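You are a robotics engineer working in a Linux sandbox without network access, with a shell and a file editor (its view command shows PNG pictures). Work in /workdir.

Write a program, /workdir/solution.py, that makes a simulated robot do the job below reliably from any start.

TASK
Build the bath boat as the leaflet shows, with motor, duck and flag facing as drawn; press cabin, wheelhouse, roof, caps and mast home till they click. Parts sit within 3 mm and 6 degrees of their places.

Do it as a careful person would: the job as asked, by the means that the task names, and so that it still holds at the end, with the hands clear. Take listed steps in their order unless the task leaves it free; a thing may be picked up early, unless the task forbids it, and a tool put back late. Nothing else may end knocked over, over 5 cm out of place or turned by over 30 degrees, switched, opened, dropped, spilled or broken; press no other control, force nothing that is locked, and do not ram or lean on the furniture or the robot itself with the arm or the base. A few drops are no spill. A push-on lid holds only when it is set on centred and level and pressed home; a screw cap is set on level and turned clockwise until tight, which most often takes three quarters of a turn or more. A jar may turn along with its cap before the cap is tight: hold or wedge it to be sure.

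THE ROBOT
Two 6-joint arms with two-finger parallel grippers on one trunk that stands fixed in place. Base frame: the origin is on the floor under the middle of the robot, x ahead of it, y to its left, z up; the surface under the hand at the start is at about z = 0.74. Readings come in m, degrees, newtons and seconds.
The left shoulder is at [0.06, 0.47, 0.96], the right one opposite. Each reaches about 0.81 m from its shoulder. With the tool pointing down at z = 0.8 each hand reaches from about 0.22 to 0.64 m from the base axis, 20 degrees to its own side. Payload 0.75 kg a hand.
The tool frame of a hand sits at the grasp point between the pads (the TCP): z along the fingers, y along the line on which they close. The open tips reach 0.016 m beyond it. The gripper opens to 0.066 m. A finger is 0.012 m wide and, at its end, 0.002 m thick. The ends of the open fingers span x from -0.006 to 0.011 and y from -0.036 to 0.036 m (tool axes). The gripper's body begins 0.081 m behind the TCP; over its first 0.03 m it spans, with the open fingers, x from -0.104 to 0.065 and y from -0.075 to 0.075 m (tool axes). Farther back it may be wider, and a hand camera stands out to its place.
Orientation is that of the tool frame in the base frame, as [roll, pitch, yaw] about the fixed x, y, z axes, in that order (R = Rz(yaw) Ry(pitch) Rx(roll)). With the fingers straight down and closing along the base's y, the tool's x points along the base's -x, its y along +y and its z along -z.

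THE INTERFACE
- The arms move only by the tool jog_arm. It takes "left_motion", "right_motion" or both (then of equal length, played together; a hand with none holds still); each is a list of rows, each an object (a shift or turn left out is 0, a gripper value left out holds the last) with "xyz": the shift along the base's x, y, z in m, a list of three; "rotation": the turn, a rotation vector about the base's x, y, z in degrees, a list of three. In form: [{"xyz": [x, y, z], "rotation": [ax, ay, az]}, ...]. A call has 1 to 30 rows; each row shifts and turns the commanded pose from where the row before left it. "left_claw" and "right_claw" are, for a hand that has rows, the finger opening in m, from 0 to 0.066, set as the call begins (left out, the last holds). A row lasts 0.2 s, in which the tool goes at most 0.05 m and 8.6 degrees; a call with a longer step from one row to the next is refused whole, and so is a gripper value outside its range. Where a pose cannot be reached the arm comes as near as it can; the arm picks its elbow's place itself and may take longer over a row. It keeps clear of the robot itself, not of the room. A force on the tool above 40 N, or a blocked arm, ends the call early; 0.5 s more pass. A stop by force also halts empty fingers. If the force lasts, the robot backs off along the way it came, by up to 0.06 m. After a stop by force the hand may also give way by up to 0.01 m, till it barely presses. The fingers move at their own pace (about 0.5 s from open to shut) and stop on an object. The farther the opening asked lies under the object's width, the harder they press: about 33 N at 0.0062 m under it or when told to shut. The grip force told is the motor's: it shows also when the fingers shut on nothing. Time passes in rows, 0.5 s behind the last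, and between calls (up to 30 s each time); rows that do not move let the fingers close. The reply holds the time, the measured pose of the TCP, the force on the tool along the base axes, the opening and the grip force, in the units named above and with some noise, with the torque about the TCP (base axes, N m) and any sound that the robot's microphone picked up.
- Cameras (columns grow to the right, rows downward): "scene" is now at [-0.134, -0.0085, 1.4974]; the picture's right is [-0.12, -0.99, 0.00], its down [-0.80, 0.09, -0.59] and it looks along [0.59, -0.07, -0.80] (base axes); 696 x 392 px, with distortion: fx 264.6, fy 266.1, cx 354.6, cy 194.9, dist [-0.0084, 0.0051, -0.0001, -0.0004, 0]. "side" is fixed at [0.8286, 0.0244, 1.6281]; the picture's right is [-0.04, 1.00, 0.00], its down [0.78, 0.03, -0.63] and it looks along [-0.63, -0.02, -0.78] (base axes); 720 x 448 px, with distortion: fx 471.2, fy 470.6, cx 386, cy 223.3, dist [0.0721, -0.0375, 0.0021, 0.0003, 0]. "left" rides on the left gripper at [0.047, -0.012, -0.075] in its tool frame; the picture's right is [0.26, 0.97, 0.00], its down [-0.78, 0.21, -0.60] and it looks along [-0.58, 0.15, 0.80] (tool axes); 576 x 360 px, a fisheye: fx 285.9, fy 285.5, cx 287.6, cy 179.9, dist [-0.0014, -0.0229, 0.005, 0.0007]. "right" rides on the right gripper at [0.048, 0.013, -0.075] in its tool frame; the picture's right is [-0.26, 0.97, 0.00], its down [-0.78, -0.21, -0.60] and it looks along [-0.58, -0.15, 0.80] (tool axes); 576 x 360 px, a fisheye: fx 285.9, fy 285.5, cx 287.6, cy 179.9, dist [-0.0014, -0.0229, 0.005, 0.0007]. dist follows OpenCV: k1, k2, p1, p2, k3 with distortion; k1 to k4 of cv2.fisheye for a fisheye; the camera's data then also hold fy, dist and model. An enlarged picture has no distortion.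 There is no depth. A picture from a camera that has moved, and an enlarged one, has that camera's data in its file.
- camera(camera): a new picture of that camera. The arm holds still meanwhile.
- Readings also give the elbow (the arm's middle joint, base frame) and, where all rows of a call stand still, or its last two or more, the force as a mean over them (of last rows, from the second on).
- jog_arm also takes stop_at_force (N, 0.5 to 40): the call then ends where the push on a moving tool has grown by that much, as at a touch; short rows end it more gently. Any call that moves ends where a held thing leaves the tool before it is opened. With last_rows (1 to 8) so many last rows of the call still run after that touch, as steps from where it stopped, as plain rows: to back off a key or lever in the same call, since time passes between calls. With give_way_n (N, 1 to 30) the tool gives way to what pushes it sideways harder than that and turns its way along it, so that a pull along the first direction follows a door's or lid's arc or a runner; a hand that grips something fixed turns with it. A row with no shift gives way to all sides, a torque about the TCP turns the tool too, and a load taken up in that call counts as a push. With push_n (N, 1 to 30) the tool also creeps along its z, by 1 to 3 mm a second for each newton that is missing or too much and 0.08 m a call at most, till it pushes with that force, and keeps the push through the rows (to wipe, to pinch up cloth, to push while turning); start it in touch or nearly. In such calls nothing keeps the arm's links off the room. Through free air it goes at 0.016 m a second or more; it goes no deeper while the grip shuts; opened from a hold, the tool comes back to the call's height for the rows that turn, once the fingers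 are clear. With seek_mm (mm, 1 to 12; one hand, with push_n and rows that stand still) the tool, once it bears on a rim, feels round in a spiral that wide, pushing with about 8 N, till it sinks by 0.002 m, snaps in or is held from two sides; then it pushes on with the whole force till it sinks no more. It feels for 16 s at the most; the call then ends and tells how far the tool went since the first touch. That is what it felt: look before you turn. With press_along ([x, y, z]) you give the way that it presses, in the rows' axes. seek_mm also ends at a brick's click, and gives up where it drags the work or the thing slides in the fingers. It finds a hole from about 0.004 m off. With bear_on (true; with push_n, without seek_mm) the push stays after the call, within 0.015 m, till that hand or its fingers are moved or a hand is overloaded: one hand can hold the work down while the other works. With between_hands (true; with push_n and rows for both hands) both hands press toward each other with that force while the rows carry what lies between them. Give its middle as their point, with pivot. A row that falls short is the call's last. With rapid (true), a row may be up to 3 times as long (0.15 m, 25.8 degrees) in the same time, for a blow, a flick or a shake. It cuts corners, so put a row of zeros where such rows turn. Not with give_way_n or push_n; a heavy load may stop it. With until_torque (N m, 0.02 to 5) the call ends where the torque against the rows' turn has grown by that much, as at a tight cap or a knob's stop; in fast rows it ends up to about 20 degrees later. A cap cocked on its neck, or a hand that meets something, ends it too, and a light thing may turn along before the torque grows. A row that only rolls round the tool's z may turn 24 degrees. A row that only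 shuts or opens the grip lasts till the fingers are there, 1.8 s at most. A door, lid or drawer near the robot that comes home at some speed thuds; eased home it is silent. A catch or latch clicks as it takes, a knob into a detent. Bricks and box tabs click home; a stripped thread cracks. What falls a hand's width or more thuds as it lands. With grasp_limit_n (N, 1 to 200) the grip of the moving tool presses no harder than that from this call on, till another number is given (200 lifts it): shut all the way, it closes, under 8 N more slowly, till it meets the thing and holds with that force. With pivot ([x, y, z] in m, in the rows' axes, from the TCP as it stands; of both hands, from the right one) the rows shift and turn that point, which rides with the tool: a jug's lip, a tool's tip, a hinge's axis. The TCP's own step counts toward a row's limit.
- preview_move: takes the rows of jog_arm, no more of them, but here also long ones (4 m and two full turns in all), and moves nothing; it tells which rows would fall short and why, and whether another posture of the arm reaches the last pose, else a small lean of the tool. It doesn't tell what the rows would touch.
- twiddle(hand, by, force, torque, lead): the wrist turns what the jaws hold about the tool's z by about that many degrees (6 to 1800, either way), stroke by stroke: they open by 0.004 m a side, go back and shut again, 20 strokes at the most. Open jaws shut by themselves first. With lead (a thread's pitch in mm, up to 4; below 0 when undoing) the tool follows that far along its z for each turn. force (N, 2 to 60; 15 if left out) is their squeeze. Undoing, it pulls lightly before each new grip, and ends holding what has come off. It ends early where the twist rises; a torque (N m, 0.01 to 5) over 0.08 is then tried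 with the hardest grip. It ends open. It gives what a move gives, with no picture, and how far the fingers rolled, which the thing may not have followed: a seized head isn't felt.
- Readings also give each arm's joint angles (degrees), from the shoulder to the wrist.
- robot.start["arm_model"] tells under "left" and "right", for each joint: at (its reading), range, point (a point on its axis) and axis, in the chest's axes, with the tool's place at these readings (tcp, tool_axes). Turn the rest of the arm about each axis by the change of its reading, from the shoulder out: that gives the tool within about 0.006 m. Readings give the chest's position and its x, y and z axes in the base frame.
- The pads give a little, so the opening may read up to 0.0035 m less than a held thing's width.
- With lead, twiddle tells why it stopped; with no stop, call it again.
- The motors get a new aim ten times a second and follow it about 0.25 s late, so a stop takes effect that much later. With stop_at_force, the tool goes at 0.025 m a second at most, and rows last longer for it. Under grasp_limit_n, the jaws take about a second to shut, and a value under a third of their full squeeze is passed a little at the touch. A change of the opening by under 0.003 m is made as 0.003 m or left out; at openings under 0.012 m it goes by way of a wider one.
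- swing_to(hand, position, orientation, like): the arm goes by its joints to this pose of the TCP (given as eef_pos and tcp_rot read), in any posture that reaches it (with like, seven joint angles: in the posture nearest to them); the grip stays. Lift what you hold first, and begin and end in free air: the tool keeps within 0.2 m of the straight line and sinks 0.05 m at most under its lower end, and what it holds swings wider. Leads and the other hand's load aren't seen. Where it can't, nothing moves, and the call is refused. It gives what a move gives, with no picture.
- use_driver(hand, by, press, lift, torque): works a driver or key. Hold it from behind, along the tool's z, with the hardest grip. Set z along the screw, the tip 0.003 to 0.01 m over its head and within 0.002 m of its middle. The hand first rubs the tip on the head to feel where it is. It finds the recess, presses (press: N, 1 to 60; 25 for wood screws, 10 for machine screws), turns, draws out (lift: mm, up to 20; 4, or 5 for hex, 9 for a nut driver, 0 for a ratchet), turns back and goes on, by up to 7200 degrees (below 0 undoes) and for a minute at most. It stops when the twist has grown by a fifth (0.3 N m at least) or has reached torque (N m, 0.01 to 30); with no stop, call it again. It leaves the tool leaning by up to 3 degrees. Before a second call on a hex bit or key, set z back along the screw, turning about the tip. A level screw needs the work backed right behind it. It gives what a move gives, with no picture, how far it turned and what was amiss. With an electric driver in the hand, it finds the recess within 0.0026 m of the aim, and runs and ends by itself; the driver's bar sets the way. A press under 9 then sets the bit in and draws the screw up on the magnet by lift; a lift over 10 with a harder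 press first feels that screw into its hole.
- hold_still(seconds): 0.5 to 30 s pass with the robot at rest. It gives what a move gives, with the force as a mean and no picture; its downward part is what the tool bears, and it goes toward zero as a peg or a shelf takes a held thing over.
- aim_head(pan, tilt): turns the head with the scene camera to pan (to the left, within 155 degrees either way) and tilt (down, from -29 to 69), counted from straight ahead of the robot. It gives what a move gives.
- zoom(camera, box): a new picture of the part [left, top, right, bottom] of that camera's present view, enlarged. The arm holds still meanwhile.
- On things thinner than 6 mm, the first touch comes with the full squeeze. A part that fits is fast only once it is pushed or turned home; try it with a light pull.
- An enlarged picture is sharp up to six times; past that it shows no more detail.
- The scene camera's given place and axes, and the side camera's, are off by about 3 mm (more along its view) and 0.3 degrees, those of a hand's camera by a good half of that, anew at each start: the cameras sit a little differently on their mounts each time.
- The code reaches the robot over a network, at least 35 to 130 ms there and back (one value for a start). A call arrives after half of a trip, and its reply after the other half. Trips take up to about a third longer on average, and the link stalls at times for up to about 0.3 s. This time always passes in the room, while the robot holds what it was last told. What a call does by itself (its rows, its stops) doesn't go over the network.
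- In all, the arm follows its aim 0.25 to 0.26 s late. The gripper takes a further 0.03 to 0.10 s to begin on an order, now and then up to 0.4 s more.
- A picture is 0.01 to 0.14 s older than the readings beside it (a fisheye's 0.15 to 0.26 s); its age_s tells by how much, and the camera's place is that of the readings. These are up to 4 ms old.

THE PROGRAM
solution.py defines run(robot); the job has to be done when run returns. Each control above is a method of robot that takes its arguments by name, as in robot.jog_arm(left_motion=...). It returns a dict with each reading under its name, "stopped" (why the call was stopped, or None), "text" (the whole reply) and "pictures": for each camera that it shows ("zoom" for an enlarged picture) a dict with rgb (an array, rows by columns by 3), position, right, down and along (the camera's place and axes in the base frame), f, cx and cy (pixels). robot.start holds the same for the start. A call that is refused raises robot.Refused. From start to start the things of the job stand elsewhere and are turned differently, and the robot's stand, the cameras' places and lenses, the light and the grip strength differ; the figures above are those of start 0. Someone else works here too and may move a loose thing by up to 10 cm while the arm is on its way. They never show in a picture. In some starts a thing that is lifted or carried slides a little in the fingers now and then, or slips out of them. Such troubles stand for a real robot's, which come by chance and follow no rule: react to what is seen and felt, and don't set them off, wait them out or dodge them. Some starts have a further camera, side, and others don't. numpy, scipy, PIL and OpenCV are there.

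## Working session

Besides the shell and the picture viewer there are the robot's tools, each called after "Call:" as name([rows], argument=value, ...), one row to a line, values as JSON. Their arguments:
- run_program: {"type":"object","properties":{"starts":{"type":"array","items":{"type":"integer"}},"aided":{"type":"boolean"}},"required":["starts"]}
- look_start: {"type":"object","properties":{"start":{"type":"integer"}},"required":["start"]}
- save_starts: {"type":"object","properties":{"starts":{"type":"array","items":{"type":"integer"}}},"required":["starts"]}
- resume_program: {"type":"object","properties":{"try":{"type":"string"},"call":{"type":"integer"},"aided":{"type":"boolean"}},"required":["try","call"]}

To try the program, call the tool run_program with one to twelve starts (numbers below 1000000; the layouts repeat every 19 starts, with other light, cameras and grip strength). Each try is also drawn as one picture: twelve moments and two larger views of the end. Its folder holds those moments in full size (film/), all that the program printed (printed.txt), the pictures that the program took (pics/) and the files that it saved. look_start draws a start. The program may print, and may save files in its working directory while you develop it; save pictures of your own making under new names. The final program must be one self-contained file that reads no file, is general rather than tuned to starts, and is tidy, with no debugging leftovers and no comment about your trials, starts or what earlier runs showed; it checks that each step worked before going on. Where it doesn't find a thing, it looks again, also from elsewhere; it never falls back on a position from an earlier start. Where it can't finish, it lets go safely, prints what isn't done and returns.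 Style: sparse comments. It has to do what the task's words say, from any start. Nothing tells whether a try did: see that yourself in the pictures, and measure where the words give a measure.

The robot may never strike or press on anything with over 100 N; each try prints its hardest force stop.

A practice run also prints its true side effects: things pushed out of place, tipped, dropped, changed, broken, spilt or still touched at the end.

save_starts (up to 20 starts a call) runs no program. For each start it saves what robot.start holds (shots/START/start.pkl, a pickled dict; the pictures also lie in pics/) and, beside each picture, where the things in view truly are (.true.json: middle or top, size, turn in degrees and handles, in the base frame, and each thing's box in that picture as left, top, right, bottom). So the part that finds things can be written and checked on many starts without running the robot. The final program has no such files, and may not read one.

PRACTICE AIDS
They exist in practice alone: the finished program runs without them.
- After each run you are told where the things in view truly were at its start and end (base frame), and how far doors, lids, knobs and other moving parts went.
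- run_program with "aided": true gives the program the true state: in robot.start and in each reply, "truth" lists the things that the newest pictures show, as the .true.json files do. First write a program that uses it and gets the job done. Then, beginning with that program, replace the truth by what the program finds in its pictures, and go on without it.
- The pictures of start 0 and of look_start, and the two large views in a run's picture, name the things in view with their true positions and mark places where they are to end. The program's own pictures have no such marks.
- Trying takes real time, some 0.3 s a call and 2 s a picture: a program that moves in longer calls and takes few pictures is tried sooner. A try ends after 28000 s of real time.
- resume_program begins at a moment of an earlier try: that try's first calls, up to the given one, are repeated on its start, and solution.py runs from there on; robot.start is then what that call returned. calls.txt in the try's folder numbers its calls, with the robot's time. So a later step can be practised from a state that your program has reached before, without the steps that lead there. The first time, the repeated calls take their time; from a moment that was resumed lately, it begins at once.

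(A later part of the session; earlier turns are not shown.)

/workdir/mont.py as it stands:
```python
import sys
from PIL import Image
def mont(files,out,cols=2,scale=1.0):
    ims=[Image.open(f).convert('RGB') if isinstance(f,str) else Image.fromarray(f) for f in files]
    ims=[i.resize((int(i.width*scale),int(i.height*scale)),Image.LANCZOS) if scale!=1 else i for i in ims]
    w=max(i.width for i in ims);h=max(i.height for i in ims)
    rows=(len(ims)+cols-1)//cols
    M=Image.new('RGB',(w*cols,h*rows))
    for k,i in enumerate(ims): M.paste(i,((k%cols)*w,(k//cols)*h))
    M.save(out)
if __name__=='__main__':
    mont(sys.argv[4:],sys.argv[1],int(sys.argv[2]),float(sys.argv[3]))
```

```bash
cd /workdir; cat > an1.py <<'E'
import pickle,numpy as np,sys
from scipy.spatial.transform import Rotation as Rot
np.set_printoptions(precision=2,suppress=True,linewidth=200)
L=pickle.load(open(f'runs/003_start{sys.argv[1]}/log.pkl','rb'))
h=sys.argv[2]
s=L[0][1]
p=np.array(s[h+'_eef_pos']);R=Rot.from_euler('xyz',s[h+'_tcp_rot'],degrees=True)
for i,(k,r,dt) in enumerate(L[1:int(sys.argv[3])]):
    for row in k[h+'_motion']:
        p=p+row['xyz'];R=Rot.from_rotvec(row['rotation'],degrees=True)*R
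    Rm=Rot.from_euler('xyz',r[h+'_tcp_rot'],degrees=True)
    print(i,r['time_s'],round(dt,2),np.array(k[h+'_motion'][0]['xyz'])*1000,'pos',np.array(r[h+'_eef_pos'])*1000,'err',(np.array(r[h+'_eef_pos'])-p)*1000,(Rm*R.inv()).as_rotvec(degrees=True),np.delete(r[h+'_joint angles'],2),r[h+'_contact_force'],r['stopped'] or '')
E
python3 an1.py 0 left 48
```

```text
0 1.5 0.93 [ -4.9   24.98 -15.05] pos [ 329.4  329.1 1001.1] err [-0.6 -0.9  1.1] [ 0.2  0.5 -0. ] [ 27.6  -8.3 110.8   0.   78.8  27.4] [8.3, -5.9, 2.7] 
1 3.3 1.09 [0. 0. 0.] pos [ 329.2  330.4 1000.1] err [-0.8  0.4  0.1] [ 0.2  0.5 -0. ] [ 27.4  -8.4 111.1   0.   78.6  27.3] [7.1, -4.3, 2.6] 
2 4.0 0.48 [0. 0. 0.] pos [ 329.1  330.5 1000.1] err [-0.9  0.5  0.1] [ 0.2  0.5 -0. ] [ 27.4  -8.5 111.1   0.   78.6  27.3] [7.3, -4.2, 0.5] 
3 4.8 0.48 [0. 0. 0.] pos [ 329.1  330.6 1000. ] err [-0.9  0.6  0. ] [ 0.2  0.5 -0. ] [ 27.4  -8.5 111.1   0.   78.6  27.3] [6.3, -4.0, 0.5] 
4 5.6 0.4 [0. 0. 0.] pos [ 329.   330.7 1000. ] err [-1.   0.7  0. ] [ 0.2  0.5 -0. ] [ 27.4  -8.5 111.2   0.   78.6  27.3] [5.9, -3.5, 1.8] 
5 6.4 0.59 [0. 0. 2.] pos [ 329.   330.7 1000.1] err [-1.   0.7 -1.9] [ 0.2  0.5 -0. ] [ 27.4  -8.5 111.2   0.   78.6  27.3] [2.5, -2.2, -2.4] 
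6 7.2 0.41 [0. 0. 2.] pos [ 328.1  331.1 1000.3] err [-1.9  1.1 -3.7] [ 0.3  0.7 -0. ] [ 27.4  -8.5 111.1   0.   78.9  27.3] [-0.1, -1.5, -4.6] 
7 8.0 0.41 [0. 0. 2.] pos [ 328.   331.1 1001.6] err [-2.   1.1 -4.4] [ 0.3   0.8  -0.01] [ 27.4  -8.5 110.8   0.   79.3  27.3] [-0.6, 0.7, -6.5] 
8 8.7 0.42 [0. 0. 2.] pos [ 328.   331.1 1003.1] err [-2.   1.1 -4.9] [ 0.4   0.9  -0.01] [ 27.4  -8.6 110.6   0.   79.6  27.3] [0.2, -0.1, -7.2] 
9 9.5 0.42 [0. 0. 2.] pos [ 327.8  331.3 1004.2] err [-2.2  1.3 -5.8] [ 0.4   1.   -0.01] [ 27.4  -8.6 110.5   0.   79.9  27.3] [-0.3, -1.1, -6.8] 
10 10.3 0.43 [ 0.  0. -2.] pos [ 327.6  331.4 1004.6] err [-2.4  1.4 -3.4] [ 0.4   1.   -0.01] [ 27.4  -8.6 110.4   0.   80.   27.2] [3.9, -2.0, -1.8] 
11 11.1 0.43 [ 0.  0. -2.] pos [ 329.1  330.7 1004.5] err [-0.9  0.7 -1.5] [ 0.2  0.5 -0. ] [ 27.4  -8.6 110.4   0.   79.5  27.2] [5.8, -4.3, 0.8] 
12 12.0 0.67 [ 0.  0. -2.] pos [ 330.3  330.3 1004.5] err [0.3 0.3 0.5] [0.  0.2 0. ] [ 27.4  -8.7 110.5   0.   79.1  27.2] [8.1, -4.3, 3.1] 
13 12.8 0.43 [ 0.  0. -2.] pos [ 329.5  330.9 1002.1] err [-0.5  0.9  0.1] [ 0.1  0.3 -0. ] [ 27.4  -8.7 110.9   0.   78.7  27.2] [7.0, -5.0, 2.7] 
14 13.6 0.43 [ 0.  0. -2.] pos [ 329.7  330.7 1000.9] err [-0.3  0.7  0.9] [0.  0.1 0. ] [ 27.3  -8.7 111.2   0.   78.3  27.2] [7.6, -3.8, 3.2] 
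15 14.3 0.43 [ 0.  0. -2.] pos [329.4 330.6 999.4] err [-0.6  0.6  1.4] [-0.1  0.   0. ] [ 27.3  -8.7 111.5   0.   78.   27.2] [6.8, -3.9, 3.2] 
16 15.1 0.44 [ 0.  0. -2.] pos [329.9 330.1 998. ] err [-0.1  0.1  2. ] [-0.2 -0.2  0. ] [ 27.3  -8.7 111.7   0.   77.5  27.2] [5.7, -2.4, 3.7] 
17 15.9 0.46 [ 0.  0. -2.] pos [329.6 330.7 996. ] err [-0.4  0.7  2. ] [-0.1 -0.1  0. ] [ 27.3  -8.7 112.2   0.   77.1  27.2] [6.2, -3.3, 3.3] 
18 16.7 0.47 [ 0.  0. -2.] pos [329.6 330.4 995.3] err [-0.4  0.4  3.3] [-0.2 -0.2  0. ] [ 27.3  -8.7 112.3   0.   76.9  27.2] [6.0, -2.9, 4.1] 
19 17.5 0.63 [ 0.  0. -2.] pos [329.5 330.9 993.8] err [-0.5  0.9  3.8] [-0.2 -0.3  0. ] [ 27.4  -8.7 112.6   0.   76.5  27.2] [4.6, -2.0, 5.3] 
20 18.2 0.46 [0. 0. 2.] pos [329.4 330.9 993.6] err [-0.6  0.9  1.6] [-0.2 -0.3  0. ] [ 27.4  -8.7 112.6   0.   76.5  27.2] [-1.5, 1.4, -1.2] 
21 19.0 0.47 [0. 0. 2.] pos [328.3 331.1 993.7] err [-1.7  1.1 -0.3] [-0.1  0.   0. ] [ 27.4  -8.7 112.6   0.   76.9  27.2] [-2.9, 1.7, -5.0] 
22 19.8 0.47 [0. 0. 2.] pos [327.7 331.3 994.7] err [-2.3  1.3 -1.3] [0.  0.2 0. ] [ 27.4  -8.7 112.4   0.   77.2  27.2] [-4.5, 3.7, -5.5] 
23 20.7 0.53 [0. 0. 2.] pos [327.4 331.4 996. ] err [-2.6  1.4 -2. ] [ 0.1  0.4 -0. ] [ 27.4  -8.7 112.2   0.   77.6  27.2] [-2.9, 1.0, -6.7] 
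24 21.5 0.49 [0. 0. 2.] pos [327.2 331.8 997.4] err [-2.8  1.8 -2.6] [ 0.2  0.6 -0. ] [ 27.4  -8.7 111.9   0.   78.1  27.2] [-3.5, 0.7, -5.6] 
25 22.3 0.48 [2. 0. 0.] pos [328.  331.8 998.3] err [-4.   1.8 -1.7] [ 0.1  0.4 -0. ] [ 27.3  -8.7 111.7   0.   78.2  27.1] [-2.1, 1.5, -4.4] 
26 23.1 0.66 [2. 0. 0.] pos [329.4 332.4 999.4] err [-4.6  2.4 -0.6] [0.  0.2 0. ] [ 27.1  -8.7 111.5   0.   78.2  26.9] [-5.5, 2.4, -4.6] 
27 23.8 0.48 [2. 0. 0.] pos [ 331.5  331.7 1001.7] err [-4.5  1.7  1.7] [-0.2 -0.2  0. ] [ 27.   -8.7 111.1   0.   78.2  26.8] [-7.3, 2.7, -4.1] 
28 24.6 0.49 [2. 0. 0.] pos [ 334.5  331.8 1002.8] err [-3.5  1.8  2.8] [-0.3 -0.3  0. ] [ 26.7  -8.4 110.5   0.   78.2  26.6] [-8.4, 3.7, -3.5] 
29 25.4 0.49 [2. 0. 0.] pos [ 335.8  331.1 1002.4] err [-4.2  1.1  2.4] [-0.2 -0.3  0. ] [ 26.7  -8.1 110.3   0.   78.2  26.5] [-8.3, 3.1, -3.3] 
30 26.2 0.47 [-2.  0.  0.] pos [ 336.4  331.7 1002.2] err [-1.6  1.7  2.2] [-0.2 -0.3  0. ] [ 26.5  -8.  110.2   0.   78.2  26.4] [-2.5, 0.4, -0.3] 
31 27.0 0.48 [-2.  0.  0.] pos [ 336.4  331.7 1002.1] err [0.4 1.7 2.1] [-0.2 -0.3  0. ] [ 26.6  -8.  110.2   0.   78.2  26.4] [2.9, -0.6, 1.9] 
32 27.8 0.49 [-2.  0.  0.] pos [ 335.3  330.9 1001.6] err [1.3 0.9 1.6] [-0.2 -0.2  0. ] [ 26.8  -8.  110.4   0.   78.2  26.7] [5.9, -2.2, 3.2] 
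33 28.6 0.67 [-2.  0.  0.] pos [333.6 331.7 999.5] err [ 1.6  1.7 -0.5] [0.  0.2 0. ] [ 26.8  -8.  110.8   0.   78.2  26.7] [8.0, -2.8, 1.9] 
34 29.3 0.49 [-2.  0.  0.] pos [332.  331.3 998.9] err [ 2.   1.3 -1.1] [ 0.1  0.3 -0. ] [ 27.   -8.1 111.    0.   78.2  26.9] [10.2, -4.0, 1.8] 
35 30.1 0.49 [-2.  0.  0.] pos [330.2 330.7 999.1] err [ 2.2  0.7 -0.9] [ 0.   0.3 -0. ] [ 27.2  -8.3 111.2   0.   78.2  27.1] [8.9, -4.1, 1.7] 
36 30.9 0.5 [-2.  0.  0.] pos [328.2 330.6 999. ] err [ 2.2  0.6 -1. ] [ 0.1  0.3 -0. ] [ 27.5  -8.7 111.6   0.   78.2  27.3] [10.1, -4.4, 1.2] 
37 31.7 0.48 [-2.  0.  0.] pos [325.8 330.2 999.1] err [ 1.8  0.2 -0.9] [ 0.1  0.3 -0. ] [ 27.7  -9.1 112.    0.   78.2  27.6] [10.2, -3.9, 2.6] 
38 32.5 0.48 [-2.  0.  0.] pos [324.1 329.8 999.3] err [ 2.1 -0.2 -0.7] [ 0.   0.3 -0. ] [ 27.9  -9.3 112.2   0.   78.2  27.8] [9.1, -3.2, 1.2] 
39 33.3 0.49 [-2.  0.  0.] pos [321.1 329.5 999.4] err [ 1.1 -0.5 -0.6] [ 0.1  0.3 -0. ] [ 28.3  -9.8 112.7   0.   78.2  28.2] [8.9, -3.5, 1.9] 
40 34.0 0.63 [2. 0. 0.] pos [320.8 329.4 999.4] err [-1.2 -0.6 -0.6] [ 0.1  0.3 -0. ] [ 28.3  -9.8 112.7   0.   78.2  28.2] [3.3, -1.3, -0.9] 
41 34.8 0.45 [2. 0. 0.] pos [320.8 329.4 999.5] err [-3.2 -0.6 -0.5] [ 0.1  0.3 -0. ] [ 28.3  -9.8 112.7   0.   78.2  28.2] [-0.8, -1.4, -3.3] 
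42 35.6 0.46 [2. 0. 0.] pos [ 321.6  330.1 1000. ] err [-4.4  0.1  0. ] [0.  0.2 0. ] [ 28.1  -9.8 112.6   0.   78.2  28. ] [-5.1, 0.7, -5.2] 
43 36.4 0.45 [2. 0. 0.] pos [ 323.8  330.5 1001.6] err [-4.2  0.5  1.6] [-0.1 -0.1  0. ] [ 27.9  -9.8 112.2   0.   78.2  27.7] [-6.6, 1.9, -4.6] 
44 37.2 0.46 [2. 0. 0.] pos [ 326.5  331.2 1003.4] err [-3.5  1.2  3.4] [-0.3 -0.4  0. ] [ 27.5  -9.8 111.8   0.   78.2  27.4] [-7.8, 3.2, -4.6] 
45 38.0 0.46 [0. 2. 0.] pos [ 327.5  333.  1003.3] err [-2.5  1.   3.3] [-0.3 -0.4  0. ] [ 27.1  -9.7 111.8   0.   78.2  27. ] [-4.0, 1.5, -1.5] 
46 38.7 0.47 [0. 2. 0.] pos [ 327.9  333.9 1003.5] err [-2.1 -0.1  3.5] [-0.3 -0.4  0. ] [ 26.9  -9.7 111.8   0.   78.2  26.8] [1.7, -1.3, 2.5] 
```

```bash
cd /workdir; cat > kin0.py <<'E'
import numpy as np
from scipy.spatial.transform import Rotation as Rot
def rotv(v):
    return Rot.from_rotvec(v).as_matrix()
class Kin:
    def __init__(s,m,chest):
        idx=[0,1,3,4,5,6]
        s.q0=np.radians(np.array(m['at'])[idx]); s.p=np.array(m['point'])[idx]+chest; s.a=np.array(m['axis'])[idx]; s.a/=np.linalg.norm(s.a,axis=1)[:,None]
        s.T=np.eye(4); s.T[:3,:3]=Rot.from_matrix(np.array(m['tool_axes']).T).as_matrix(); s.T[:3,3]=np.array(m['tcp'])+chest
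    def fk(s,q,jac=False):
        T=np.eye(4);A=[];P=[]
        for i in range(6):
            A.append(T[:3,:3]@s.a[i]);P.append(T[:3,:3]@s.p[i]+T[:3,3])
            E=np.eye(4);E[:3,:3]=rotv(s.a[i]*(q[i]-s.q0[i]));E[:3,3]=s.p[i]-E[:3,:3]@s.p[i]
            T=T@E
        T=T@s.T
        if not jac: return T
        A=np.array(A);P=np.array(P)
        return T,np.vstack([np.cross(A,T[:3,3]-P).T,A.T]),A,P
    def ik(s,T,q):
        q=q.copy()
        for i in range(20):
            F,J,_,_=s.fk(q,True)
            e=np.r_[T[:3,3]-F[:3,3],Rot.from_matrix(T[:3,:3]@F[:3,:3].T).as_rotvec()]
            q+=np.linalg.solve(J.T@J+1e-8*np.eye(6),J.T@e)
            if np.abs(e).max()<1e-7:break
        return q
E
cat > an2.py <<'E'
import pickle,numpy as np,sys
from kin0 import *
np.set_printoptions(precision=2,suppress=True,linewidth=200)
def load(st,h):
    L=pickle.load(open(f'runs/003_start{st}/log.pkl','rb'))
    s=L[0][1]
    K=Kin(s['arm_model'][h],np.array([0,0,0.96]))
    p=np.array(s[h+'_eef_pos']);R=Rot.from_euler('xyz',s[h+'_tcp_rot'],degrees=True)
    out=[];qp=K.q0
    for i,(k,r,dt) in enumerate(L[1:]):
        for row in k[h+'_motion']:
            p=p+row['xyz'];R=Rot.from_rotvec(row['rotation'],degrees=True)*R
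        qm=np.radians(np.delete(r[h+'_joint angles'],2))
        T=np.eye(4);T[:3,:3]=R.as_matrix();T[:3,3]=p
        qc=K.ik(T,qm)
        F=K.fk(qm)
        Tm=np.eye(4);Tm[:3,:3]=Rot.from_euler('xyz',r[h+'_tcp_rot'],degrees=True).as_matrix();Tm[:3,3]=r[h+'_eef_pos']
        out.append((qc,qm,qc-qp,F[:3,3]-r[h+'_eef_pos'],r,K.ik(Tm,qm)));qp=qc
    return K,out
if __name__=='__main__':
    K,out=load(sys.argv[1],sys.argv[2])
    print(K.fk(np.zeros(6),True)[0],K.fk(np.zeros(6),True)[2],K.fk(np.zeros(6),True)[3]*1000)
    for i,(qc,qm,d,fe,r,_) in enumerate(out):
        if i>=int(sys.argv[3]) and i<int(sys.argv[4]): print(i,np.degrees(qm),'d',np.round(np.degrees(d)),'e',np.degrees(qm-qc),'fk',fe*1000,r['stopped'] or '')
E
python3 an2.py 0 left 100 135
```

```text
[[ 1.    0.   -0.    0.12]
 [-0.    1.    0.    0.47]
 [ 0.   -0.    1.    1.76]
 [ 0.    0.    0.    1.  ]] [[ 0.  0. -1.]
 [-0.  1.  0.]
 [-0.  1.  0.]
 [-0.  0. -1.]
 [ 0.  1. -0.]
 [-0. -0. -1.]] [[  60.    470.    912.  ]
 [  60.    470.    960.  ]
 [ 119.55  469.99 1260.03]
 [ 119.61  469.97 1460.06]
 [ 119.64  470.04 1560.08]
 [ 119.72  469.98 1664.79]]
100 [ 27.2  -9.3 111.5   0.2  78.1  26.6] d [-0.  0. -0.  0.  0.  1.] e [-0.25 -0.7   0.24  0.26  0.01 -0.71] fk [0.35 0.2  0.1 ] 
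101 [ 29.7 -36.  134.    1.9  56.5   2.4] d [  3. -27.  23.   1. -22. -24.] e [-0.7  -0.08 -0.32  0.82  0.78 -0.92] fk [-0.    0.34 -0.18] 
102 [  5.8   1.2 114.   29.1  59.1  13.8] d [-25.  38. -22.  28.   4.  11.] e [ 0.26 -1.36  1.41 -0.15 -0.46 -0.03] fk [-0.26 -0.17 -0.47] 
103 [29.7 16.2 87.1  7.9 90.6 94.7] d [ 24.  15. -27. -20.  32.  81.] e [ 0.26 -0.99  1.32 -0.96 -0.72  0.22] fk [0.3  0.24 0.06] 
104 [-38.6 -30.2 136.2  36.6  86.5  31.7] d [-68. -47.  51.  28.  -5. -64.] e [ 0.34 -0.73 -0.25 -0.33 -0.21  1.3 ] fk [ 0.13 -0.02 -0.15] 
105 [ 34.5 -36.7 136.6 -27.1  61.   34.9] d [ 74.  -5.   0. -65. -26.   5.] e [-0.56 -1.78  0.02  1.02  0.33 -0.87] fk [-0.16 -0.11 -0.43] 
106 [ 54.6  16.9  99.6  -1.3  88.7 -17.6] d [ 20.  53. -38.  26.  28. -54.] e [-0.47 -1.37  1.33  0.59 -0.08  0.25] fk [ 0.13  0.07 -0.47] 
107 [  2.    0.4 120.3  -2.   91.5 -68. ] d [-53. -17.  21.  -1.   2. -50.] e [-0.36 -0.44  0.69  1.09  1.12 -0.35] fk [ 0.17 -0.11 -0.12] 
108 [ 41.9  14.9  86.5  19.4 104.3  71.3] d [ 40.  15. -34.  23.  15. 139.] e [-0.03 -1.3   1.38 -0.89 -0.73 -0.05] fk [-0.09 -0.28  0.32] 
109 [ 33.4 -43.9 136.7  -0.3  60.7  36.6] d [-10. -60.  52. -20. -46. -36.] e [ 1.06 -0.52 -0.6  -0.61  1.21  1.21] fk [0.05 0.03 0.31] 
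110 [ 34.2  19.8  74.2  10.  124.1 -26.4] d [  2.  64. -64.   8.  65. -63.] e [-0.6  -0.58  0.58  1.26  0.04  0.98] fk [-0.23 -0.43  0.06] 
111 [14.7  8.5 88.2 18.6 85.5 -2.8] d [-20. -13.  14.   9. -39.  25.] e [-0.38  1.09  0.57  0.63  0.1  -0.71] fk [-0.06 -0.28  0.01] 
112 [ 18.1 -20.3 122.5   4.9  69.3 -13. ] d [  4. -28.  35. -14. -17. -10.] e [-1.07  0.4  -0.17  1.28  0.49 -0.99] fk [ 0.01 -0.29  0.11] 
113 [ 55.6   9.4 117.5 -47.5  59.1 155.3] d [ 36.  31.  -7. -50. -10. 166.] e [ 0.13 -1.17  2.02 -0.98  0.23  0.92] fk [-0.04 -0.14  0.28] 
114 [ 23.3  37.6  69.1  18.2 104.1 -14.1] d [ -31.   29.  -49.   64.   47. -168.] e [-0.74 -1.51  3.08  0.91 -1.49 -0.15] fk [0.08 0.25 0.31] 
115 [ 43.7 -23.5 121.1 -17.5  66.6  33.5] d [ 21. -63.  55. -36. -39.  49.] e [-0.9  -0.07  0.06  1.16 -0.26 -1.49] fk [ 0.03 -0.06 -0.22] 
116 [ 30.  -10.6 110.2 -21.4  91.8  77.9] d [-15.  15. -13.  -2.  26.  43.] e [ 0.49 -1.82  1.93 -0.52 -1.06 -0.39] fk [ 0.04 -0.35  0.37] 
117 [ 35.8  -4.9 102.4  14.6  95.9 109.2] d [ 7.  5. -7. 37.  3. 31.] e [-0.28 -1.12  1.05 -1.3   0.3  -0.1 ] fk [ 0.13 -0.24 -0.16] 
118 [25.2  5.5 92.7  9.7 75.7 88.7] d [-11.  10. -10.  -6. -20. -21.] e [ 0.16 -0.87  0.96 -0.64  0.41  0.48] fk [-0.08 -0.05  0.09] 
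119 [ 17.7  20.   78.2  -8.9 110.2  48.8] d [ -7.  15. -16. -20.  37. -40.] e [ 0.02 -1.47  2.33  0.33 -1.76  0.19] fk [ 0.34 -0.26  0.24] 
120 [ 54.   20.8  83.8 -26.5  93.4 -14.7] d [ 37.   0.   7. -19. -18. -63.] e [-0.71 -0.86  0.78  1.35 -0.21 -0.05] fk [ 0.15  0.18 -0.49] 
121 [ 52.5 -11.2 117.4 -32.5  63.7 115.3] d [ -2. -34.  34.  -4. -30. 129.] e [ 0.14  0.69  0.76 -0.63  0.12  0.57] fk [ 0.02  0.1  -0.05] 
122 [  5.6 -14.2 121.  -10.   71.3  15.7] d [-46.  -1.   3.  21.   9. -98.] e [-1.01 -1.37  1.45  0.9  -0.91 -1.34] fk [0.   0.16 0.11] 
123 [  9.6  -4.8 114.    7.   80.4 -38.1] d [  5.   9.  -7.  17.   8. -54.] e [-1.82 -0.85  1.11  0.78  0.24 -1.25] fk [-0.39  0.13  0.18] 
124 [ 51.    9.1  96.3 -12.8  92.4 -11.2] d [ 40.  14. -18. -20.  13.  26.] e [-0.81 -1.14  1.63  1.15 -0.56 -0.47] fk [-0.09  0.02 -0.32] 
125 [ 36.5   9.4 102.7  -8.3  72.7  42.2] d [-15.  -0.   6.   6. -19.  53.] e [-0.15 -0.46  1.62  0.1  -0.87 -0.25] fk [-0.16  0.19 -0.16] 
126 [  7.7 -14.6 134.3  12.2  67.7 -31.4] d [-28. -25.  33.  20.  -6. -73.] e [-1.01  0.65  0.25  0.7  -0.12 -1.18] fk [ 0.11 -0.14  0.1 ] 
127 [ 11.6   8.8 105.    3.7  80.7  28.6] d [  4.  25. -31.  -8.  14.  60.] e [-0.86 -1.31  2.01  0.41 -1.26 -0.96] fk [-0.25 -0.11 -0.07] 
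128 [ 28.5  16.5  98.7   5.9  95.4 -14.6] d [ 17.   7.  -6.   2.  14. -44.] e [-1.09 -0.93  1.84  0.76 -0.84 -0.14] fk [-0.31  0.02 -0.33] 
129 [ 38.3 -23.  117.9   1.1  70.2 117.3] d [  8. -40.  20.  -3. -26. 131.] e [ 0.23  0.03  0.99 -1.16  0.33  0.78] fk [-0.13 -0.23  0.03] 
130 [-9.4  4.8 95.3 24.1 93.4 11.7] d [ -47.   29.  -24.   21.   25. -105.] e [-0.72 -0.87  1.92  0.53 -1.25 -0.25] fk [-0.23 -0.34  0.1 ] 
131 [  7.    8.3  93.6  10.4 105.1  30.7] d [ 17.   4.  -1. -13.  11.  19.] e [-0.94 -1.15  1.67  0.14 -0.98 -0.49] fk [ 0.1   0.07 -0.44] 
132 [  9.9  20.1  71.5  -3.2 121.4 -45.9] d [  3.  11. -21. -15.  15. -77.] e [-1.14 -0.13  0.85  1.19 -0.04  0.21] fk [-0.13 -0.36  0.  ] 
133 [ 49.1  28.2  62.2 -13.  119.1  -7.3] d [ 39.   9. -11. -10.  -1.  39.] e [-0.72 -1.25  2.11  1.14 -0.88 -0.29] fk [-0.09 -0.17 -0.18] 
134 [ 46.5  12.1  90.   -6.5 101.3  94.4] d [ -4. -18.  29.   8. -18. 101.] e [ 0.45  0.59  1.18 -0.75 -0.65 -0.02] fk [0.01 0.14 0.27] 
```

```bash
cd /workdir; python3 -c "import matplotlib" ; which gcc cc; cat > plot.py <<'E'
import numpy as np,cv2
def scat(series,w=420,h=260,title='',line=False):
    im=np.full((h,w,3),255,np.uint8)
    X=np.concatenate([s[0] for s in series]);Y=np.concatenate([s[1] for s in series])
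    x0,x1,y0,y1=X.min(),X.max(),Y.min(),Y.max()
    fx=lambda x:int(35+(x-x0)/(x1-x0+1e-12)*(w-45));fy=lambda y:int(h-20-(y-y0)/(y1-y0+1e-12)*(h-35))
    if y0<0<y1: cv2.line(im,(0,fy(0)),(w,fy(0)),(200,200,200))
    cols=[(220,0,0),(0,0,220),(0,150,0),(200,120,0),(150,0,150),(0,150,150)]
    for k,(x,y) in enumerate(series):
        for i,(a,b) in enumerate(zip(x,y)):
            cv2.circle(im,(fx(a),fy(b)),2,cols[k%6],-1)
            if line and i: cv2.line(im,(fx(x[i-1]),fy(y[i-1])),(fx(a),fy(b)),cols[k%6])
    for t,p in((f'{y1:.2f}',(0,20)),(f'{y0:.2f}',(0,h-20)),(f'{x0:.2f}',(30,h-4)),(f'{x1:.2f}',(w-50,h-4)),(title,(w//2-40,12))):
        cv2.putText(im,t,p,0,0.4,(0,0,0))
    return im
E
cat > an3.py <<'E'
from an2 import *
from plot import *
from mont import mont
ims=[]
for st,h in((0,'left'),(1,'left'),(0,'right')):
    K,out=load(st,h)
    o=out[101:]
    qc=np.degrees([x[0] for x in o]);qm=np.degrees([x[5] for x in o]);d=np.degrees([x[2] for x in o])
    e=qm-qc
    for j in range(6):
        a=d[:,j]>4;b=d[:,j]<-4
        ims.append(scat([(qc[a,j],e[a,j]),(qc[b,j],e[b,j])],w=310,h=230,title=f'{st}{h} j{j}'))
mont(ims,'/tmp/a.png',6)
E
python3 an3.py
```

```text
Traceback (most recent call last):
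  File "<string>", line 1, in <module>
    import matplotlib
ModuleNotFoundError: No module named 'matplotlib'
which: no gcc in (/usr/local/sbin:/usr/local/bin:/usr/sbin:/usr/bin:/sbin:/bin)
which: no cc in (/usr/local/sbin:/usr/local/bin:/usr/sbin:/usr/bin:/sbin:/bin)
```

View /tmp/a.png

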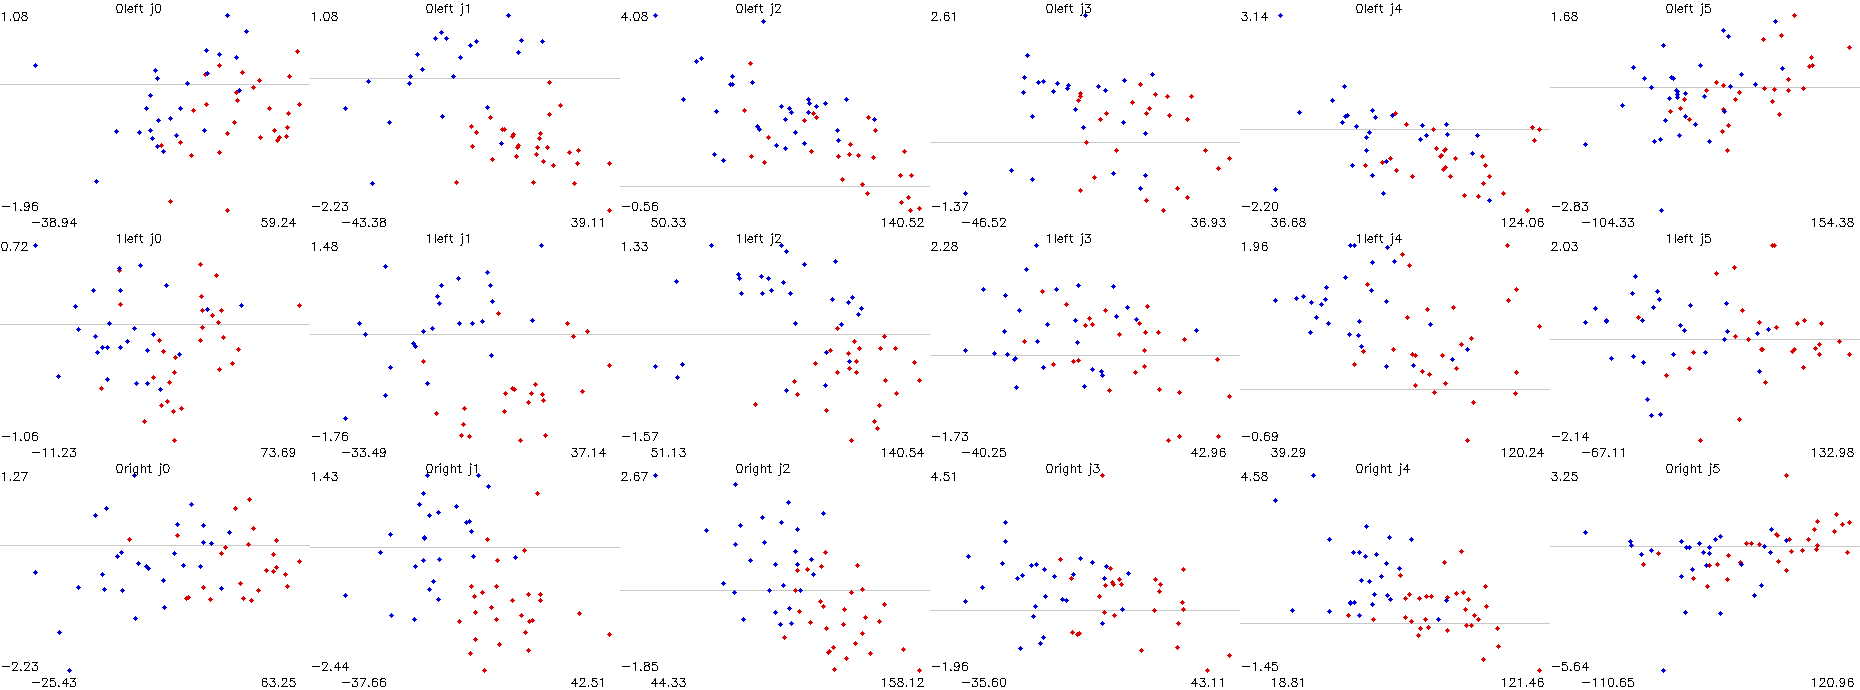

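```bash
cd /workdir; cat > an4.py <<'E'
from an2 import *
K,out=load(sys.argv[1],sys.argv[2])
for i,(qc,qm,d,fe,r,q2) in enumerate(out):
    if i>=int(sys.argv[3]) and i<int(sys.argv[4]):
        C=K.fk(qc);M=K.fk(q2)
        print(i,r['time_s'],'dp',(M[:3,3]-C[:3,3])*1000,'rot tool',Rot.from_matrix(C[:3,:3].T@M[:3,:3]).as_rotvec(degrees=True),'e',np.degrees(q2-qc),'d',np.sign(d).astype(int))
E
python3 an4.py 0 left 62 125 | awk 'NR%2==0 || NR>38'
```

```text
63 52.3 dp [-1.3 -1.   1.5] rot tool [ 0.2 -0.2 -0. ] e [ 0.22 -0.36  0.09  0.09  0.01  0.21] d [-1 -1  1 -1 -1 -1]
65 54.0 dp [-0.8  1.   1.4] rot tool [ 0.6  -0.2   0.01] e [-0.38 -0.57  0.32  0.44 -0.21 -0.48] d [ 1  1 -1 -1  1  1]
67 55.7 dp [-2.9  1.9  2.4] rot tool [ 0.8  -0.21  0.02] e [-0.44 -1.11  0.67  0.6  -0.15 -0.58] d [ 1  1 -1 -1  1  1]
69 57.2 dp [-1.5  0.5  2.4] rot tool [-0.1  -0.1   0.01] e [ 0.14 -0.42 -0.03 -0.13  0.41  0.15] d [-1 -1  1  1 -1 -1]
71 58.8 dp [-0.5  0.2  0.4] rot tool [-0.3   0.3   0.09] e [ 0.1   0.15 -0.23 -0.14  0.49  0.04] d [-1 -1  1  1 -1 -1]
73 60.4 dp [ 0.3 -0.1 -1.5] rot tool [-0.3   0.61  0.04] e [-0.    0.56 -0.29 -0.01  0.41 -0.05] d [-1 -1  1  1 -1 -1]
75 62.0 dp [-1.6  0.9 -1.7] rot tool [ 0.2   0.4  -0.22] e [-0.25 -0.1   0.44  0.37 -0.07 -0.12] d [ 1  1 -1 -1  1  1]
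77 63.5 dp [-2.8  1.2  2.8] rot tool [ 0.4 -0.2 -0.2] e [-0.14 -0.91  0.41  0.27  0.15  0.02] d [-1  1 -1  1  1 -1]
79 65.2 dp [-3.6  1.9  3.2] rot tool [ 0.4 -0.6 -0.1] e [-0.08 -1.35  0.79  0.09 -0.15  0.03] d [-1  1 -1  1  1 -1]
81 66.8 dp [0.3 0.8 2.8] rot tool [ 0.3 -0.1 -0.2] e [-0.3  -0.28 -0.26  0.22  0.31 -0.14] d [ 1 -1  1 -1 -1  1]
83 68.4 dp [ 1.4 -0.7 -2.3] rot tool [-0.1   0.9  -0.19] e [-0.22  0.93 -0.53  0.34  0.43 -0.1 ] d [ 1 -1  1 -1 -1  1]
85 70.0 dp [ 1.4  0.9 -2.9] rot tool [-0.    0.9  -0.29] e [-0.56  0.79 -0.26  0.45  0.25 -0.37] d [ 1 -1  1 -1 -1  1]
87 71.5 dp [-3.   1.4 -1.7] rot tool [ 0.1  0.3 -0.2] e [-0.12 -0.4   0.75  0.24 -0.13  0.03] d [-1  1 -1  1  1 -1]
89 73.1 dp [-3.2  0.7  1.9] rot tool [ 0.4 -0.2  0.3] e [-0.01 -0.9   0.56  0.26 -0.03 -0.36] d [-1  1 -1  1  1  1]
91 74.8 dp [-3.1  0.7  2. ] rot tool [ 0.5 -0.1  0.3] e [-0.1  -0.87  0.51  0.39  0.02 -0.48] d [-1  1 -1  1  1  1]
93 76.6 dp [-3.2  1.4  2.3] rot tool [ 0.3 -0.1 -0.4] e [-0.1  -0.89  0.48  0.22  0.18  0.25] d [ 1 -1  1 -1 -1 -1]
95 78.1 dp [-3.4  1.   2.4] rot tool [ 0.4  0.1 -0.2] e [-0.14 -0.8   0.37  0.41  0.35 -0.02] d [ 1 -1  1 -1 -1 -1]
97 79.7 dp [-2.5  1.4  2.7] rot tool [ 0.3 -0.2 -0.3] e [-0.14 -0.84  0.35  0.2   0.19  0.12] d [ 1 -1  1 -1 -1 -1]
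99 81.3 dp [-2.6  1.4  2.6] rot tool [ 0.3 -0.   0.1] e [-0.18 -0.74  0.26  0.27  0.35 -0.34] d [-1  1 -1  1  1  1]
100 82.0 dp [-1.6  0.9  2.4] rot tool [ 0.4 -0.2  0.4] e [-0.18 -0.67  0.23  0.27  0.08 -0.64] d [-1  1 -1  1  1  1]
101 85.2 dp [-0.71  0.86  1.58] rot tool [ 0.41  0.39 -0.19] e [-0.65 -0.05 -0.38  0.85  0.81 -0.86] d [ 1 -1  1  1 -1 -1]
102 87.8 dp [-6.06 -0.08  1.73] rot tool [-0.02 -0.35  0.36] e [ 0.22 -1.37  1.34 -0.15 -0.39 -0.07] d [-1  1 -1  1  1  1]
103 90.4 dp [-2.98  3.09 -0.06] rot tool [ 0.43 -0.98  0.02] e [ 0.3  -1.01  1.36 -0.94 -0.74  0.19] d [ 1  1 -1 -1  1  1]
104 95.0 dp [0.07 0.21 2.41] rot tool [ 0.1  -0.85 -0.46] e [ 0.3  -0.74 -0.26 -0.32 -0.15  1.31] d [-1 -1  1  1 -1 -1]
105 98.4 dp [-3.08  2.1   5.87] rot tool [ 0.83 -0.61 -0.86] e [-0.59 -1.77 -0.06  1.02  0.38 -0.88] d [ 1 -1  1 -1 -1  1]
106 101.1 dp [-3.06  5.23  3.94] rot tool [ 0.72 -0.33 -0.64] e [-0.45 -1.4   1.29  0.6   0.01  0.22] d [ 1  1 -1  1  1 -1]
107 105.1 dp [-7.46 -2.03  1.81] rot tool [ 1.75 -0.66  0.12] e [-0.38 -0.49  0.73  1.08  1.12 -0.42] d [-1 -1  1 -1  1 -1]
108 109.3 dp [-1.33  5.27  0.4 ] rot tool [ 0.31 -1.03 -0.3 ] e [-0.05 -1.28  1.42 -0.94 -0.74 -0.03] d [ 1  1 -1  1  1  1]
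109 111.7 dp [-3.22 -0.72  3.93] rot tool [-0.11  0.06  0.08] e [ 1.08 -0.51 -0.56 -0.62  1.18  1.19] d [-1 -1  1 -1 -1 -1]
110 114.7 dp [-1.82  1.73  2.23] rot tool [ 1.2  -0.71 -0.81] e [-0.65 -0.61  0.62  1.2  -0.    0.97] d [ 1  1 -1  1  1 -1]
111 117.5 dp [-0.55  0.98 -9.72] rot tool [ 0.59  1.52 -0.18] e [-0.38  1.08  0.56  0.56  0.11 -0.74] d [-1 -1  1  1 -1  1]
112 120.5 dp [ 0.    1.24 -1.  ] rot tool [ 1.13  0.44 -0.47] e [-1.12  0.41 -0.16  1.27  0.52 -1.1 ] d [ 1 -1  1 -1 -1 -1]
113 124.4 dp [-4.36  9.2   0.08] rot tool [ 0.19 -0.93  0.27] e [ 0.12 -1.14  2.06 -1.03  0.2   0.93] d [ 1  1 -1 -1 -1  1]
114 128.4 dp [-5.12  4.25 -1.06] rot tool [ 1.31 -0.49 -0.72] e [-0.72 -1.44  3.04  0.94 -1.47 -0.1 ] d [-1  1 -1  1  1 -1]
115 130.8 dp [ 0.25  1.02 -0.7 ] rot tool [0.62 0.43 0.27] e [-0.83 -0.08  0.05  1.05 -0.22 -1.46] d [ 1 -1  1 -1 -1  1]
116 133.2 dp [-5.35  2.81 -0.71] rot tool [ 0.84 -0.86  0.79] e [ 0.46 -1.76  1.97 -0.58 -1.03 -0.32] d [-1  1 -1 -1  1  1]
117 135.4 dp [-2.05  8.79  0.3 ] rot tool [ 0.25 -1.3  -0.33] e [-0.26 -1.14  1.03 -1.37  0.38 -0.02] d [ 1  1 -1  1  1  1]
118 137.0 dp [-5.32  3.58  0.27] rot tool [-0.53 -0.61 -0.13] e [ 0.16 -0.86  0.97 -0.66  0.39  0.44] d [-1  1 -1 -1 -1 -1]
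119 140.1 dp [-4.89  0.83 -2.2 ] rot tool [ 0.76 -0.36 -0.05] e [ 0.01 -1.48  2.42  0.31 -1.74  0.3 ] d [-1  1 -1 -1  1 -1]
120 143.3 dp [-2.13  3.91  0.97] rot tool [ 1.49 -0.36 -0.49] e [-0.67 -0.87  0.71  1.32 -0.13 -0.07] d [ 1  1  1 -1 -1 -1]
121 147.3 dp [-0.82  2.48 -7.42] rot tool [-1.05 -0.66  0.54] e [ 0.12  0.67  0.76 -0.57  0.08  0.5 ] d [-1 -1  1 -1 -1  1]
122 150.7 dp [-5.06  2.27 -1.21] rot tool [ 0.97 -0.39  0.04] e [-0.97 -1.36  1.45  0.87 -0.91 -1.25] d [-1 -1  1  1  1 -1]
123 152.9 dp [-4.15  7.27 -0.33] rot tool [ 1.   -0.49 -0.72] e [-1.83 -0.81  1.1   0.82  0.14 -1.24] d [ 1  1 -1  1  1 -1]
124 154.6 dp [-3.55  6.02 -0.96] rot tool [ 1.4  -0.21 -0.14] e [-0.83 -1.17  1.6   1.17 -0.54 -0.48] d [ 1  1 -1 -1  1  1]
```

```bash
cd /workdir; cat > an5.py <<'E'
from an2 import *
from plot import *
from mont import mont
ims=[]
for st,h in((0,'left'),(1,'left'),(0,'right'),(2,'right')):
    K,out=load(st,h)
    tau=[]
    for qc,qm,d,fe,r,q2 in out:
        T,J,_,_=K.fk(qm,True)
        tau.append(J.T@np.r_[r[h+'_contact_force'],r[h+'_wrist_torque']])
    tau=np.array(tau)
    qc=np.degrees([x[0] for x in out]);qm=np.degrees([x[5] for x in out]);d=np.degrees([x[2] for x in out])
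    e=qm-qc
    for j in range(6):
        if st==1 or st==2:
            a=(d[:,j]>4);b=(d[:,j]<-4); a[:101]=0;b[:101]=0
            ims.append(scat([(qc[a,j],tau[a,j]),(qc[b,j],tau[b,j])],w=310,h=230,title=f'{st}{h} j{j} tau(q)'))
        else:
            ims.append(scat([(e[2:100,j],tau[2:100,j]),(e[101:,j],tau[101:,j])],w=310,h=230,title=f'{st}{h} j{j} tau(e)'))
mont(ims,'/tmp/a.png',6)
E
python3 an5.py
```

```text
(no output)
```

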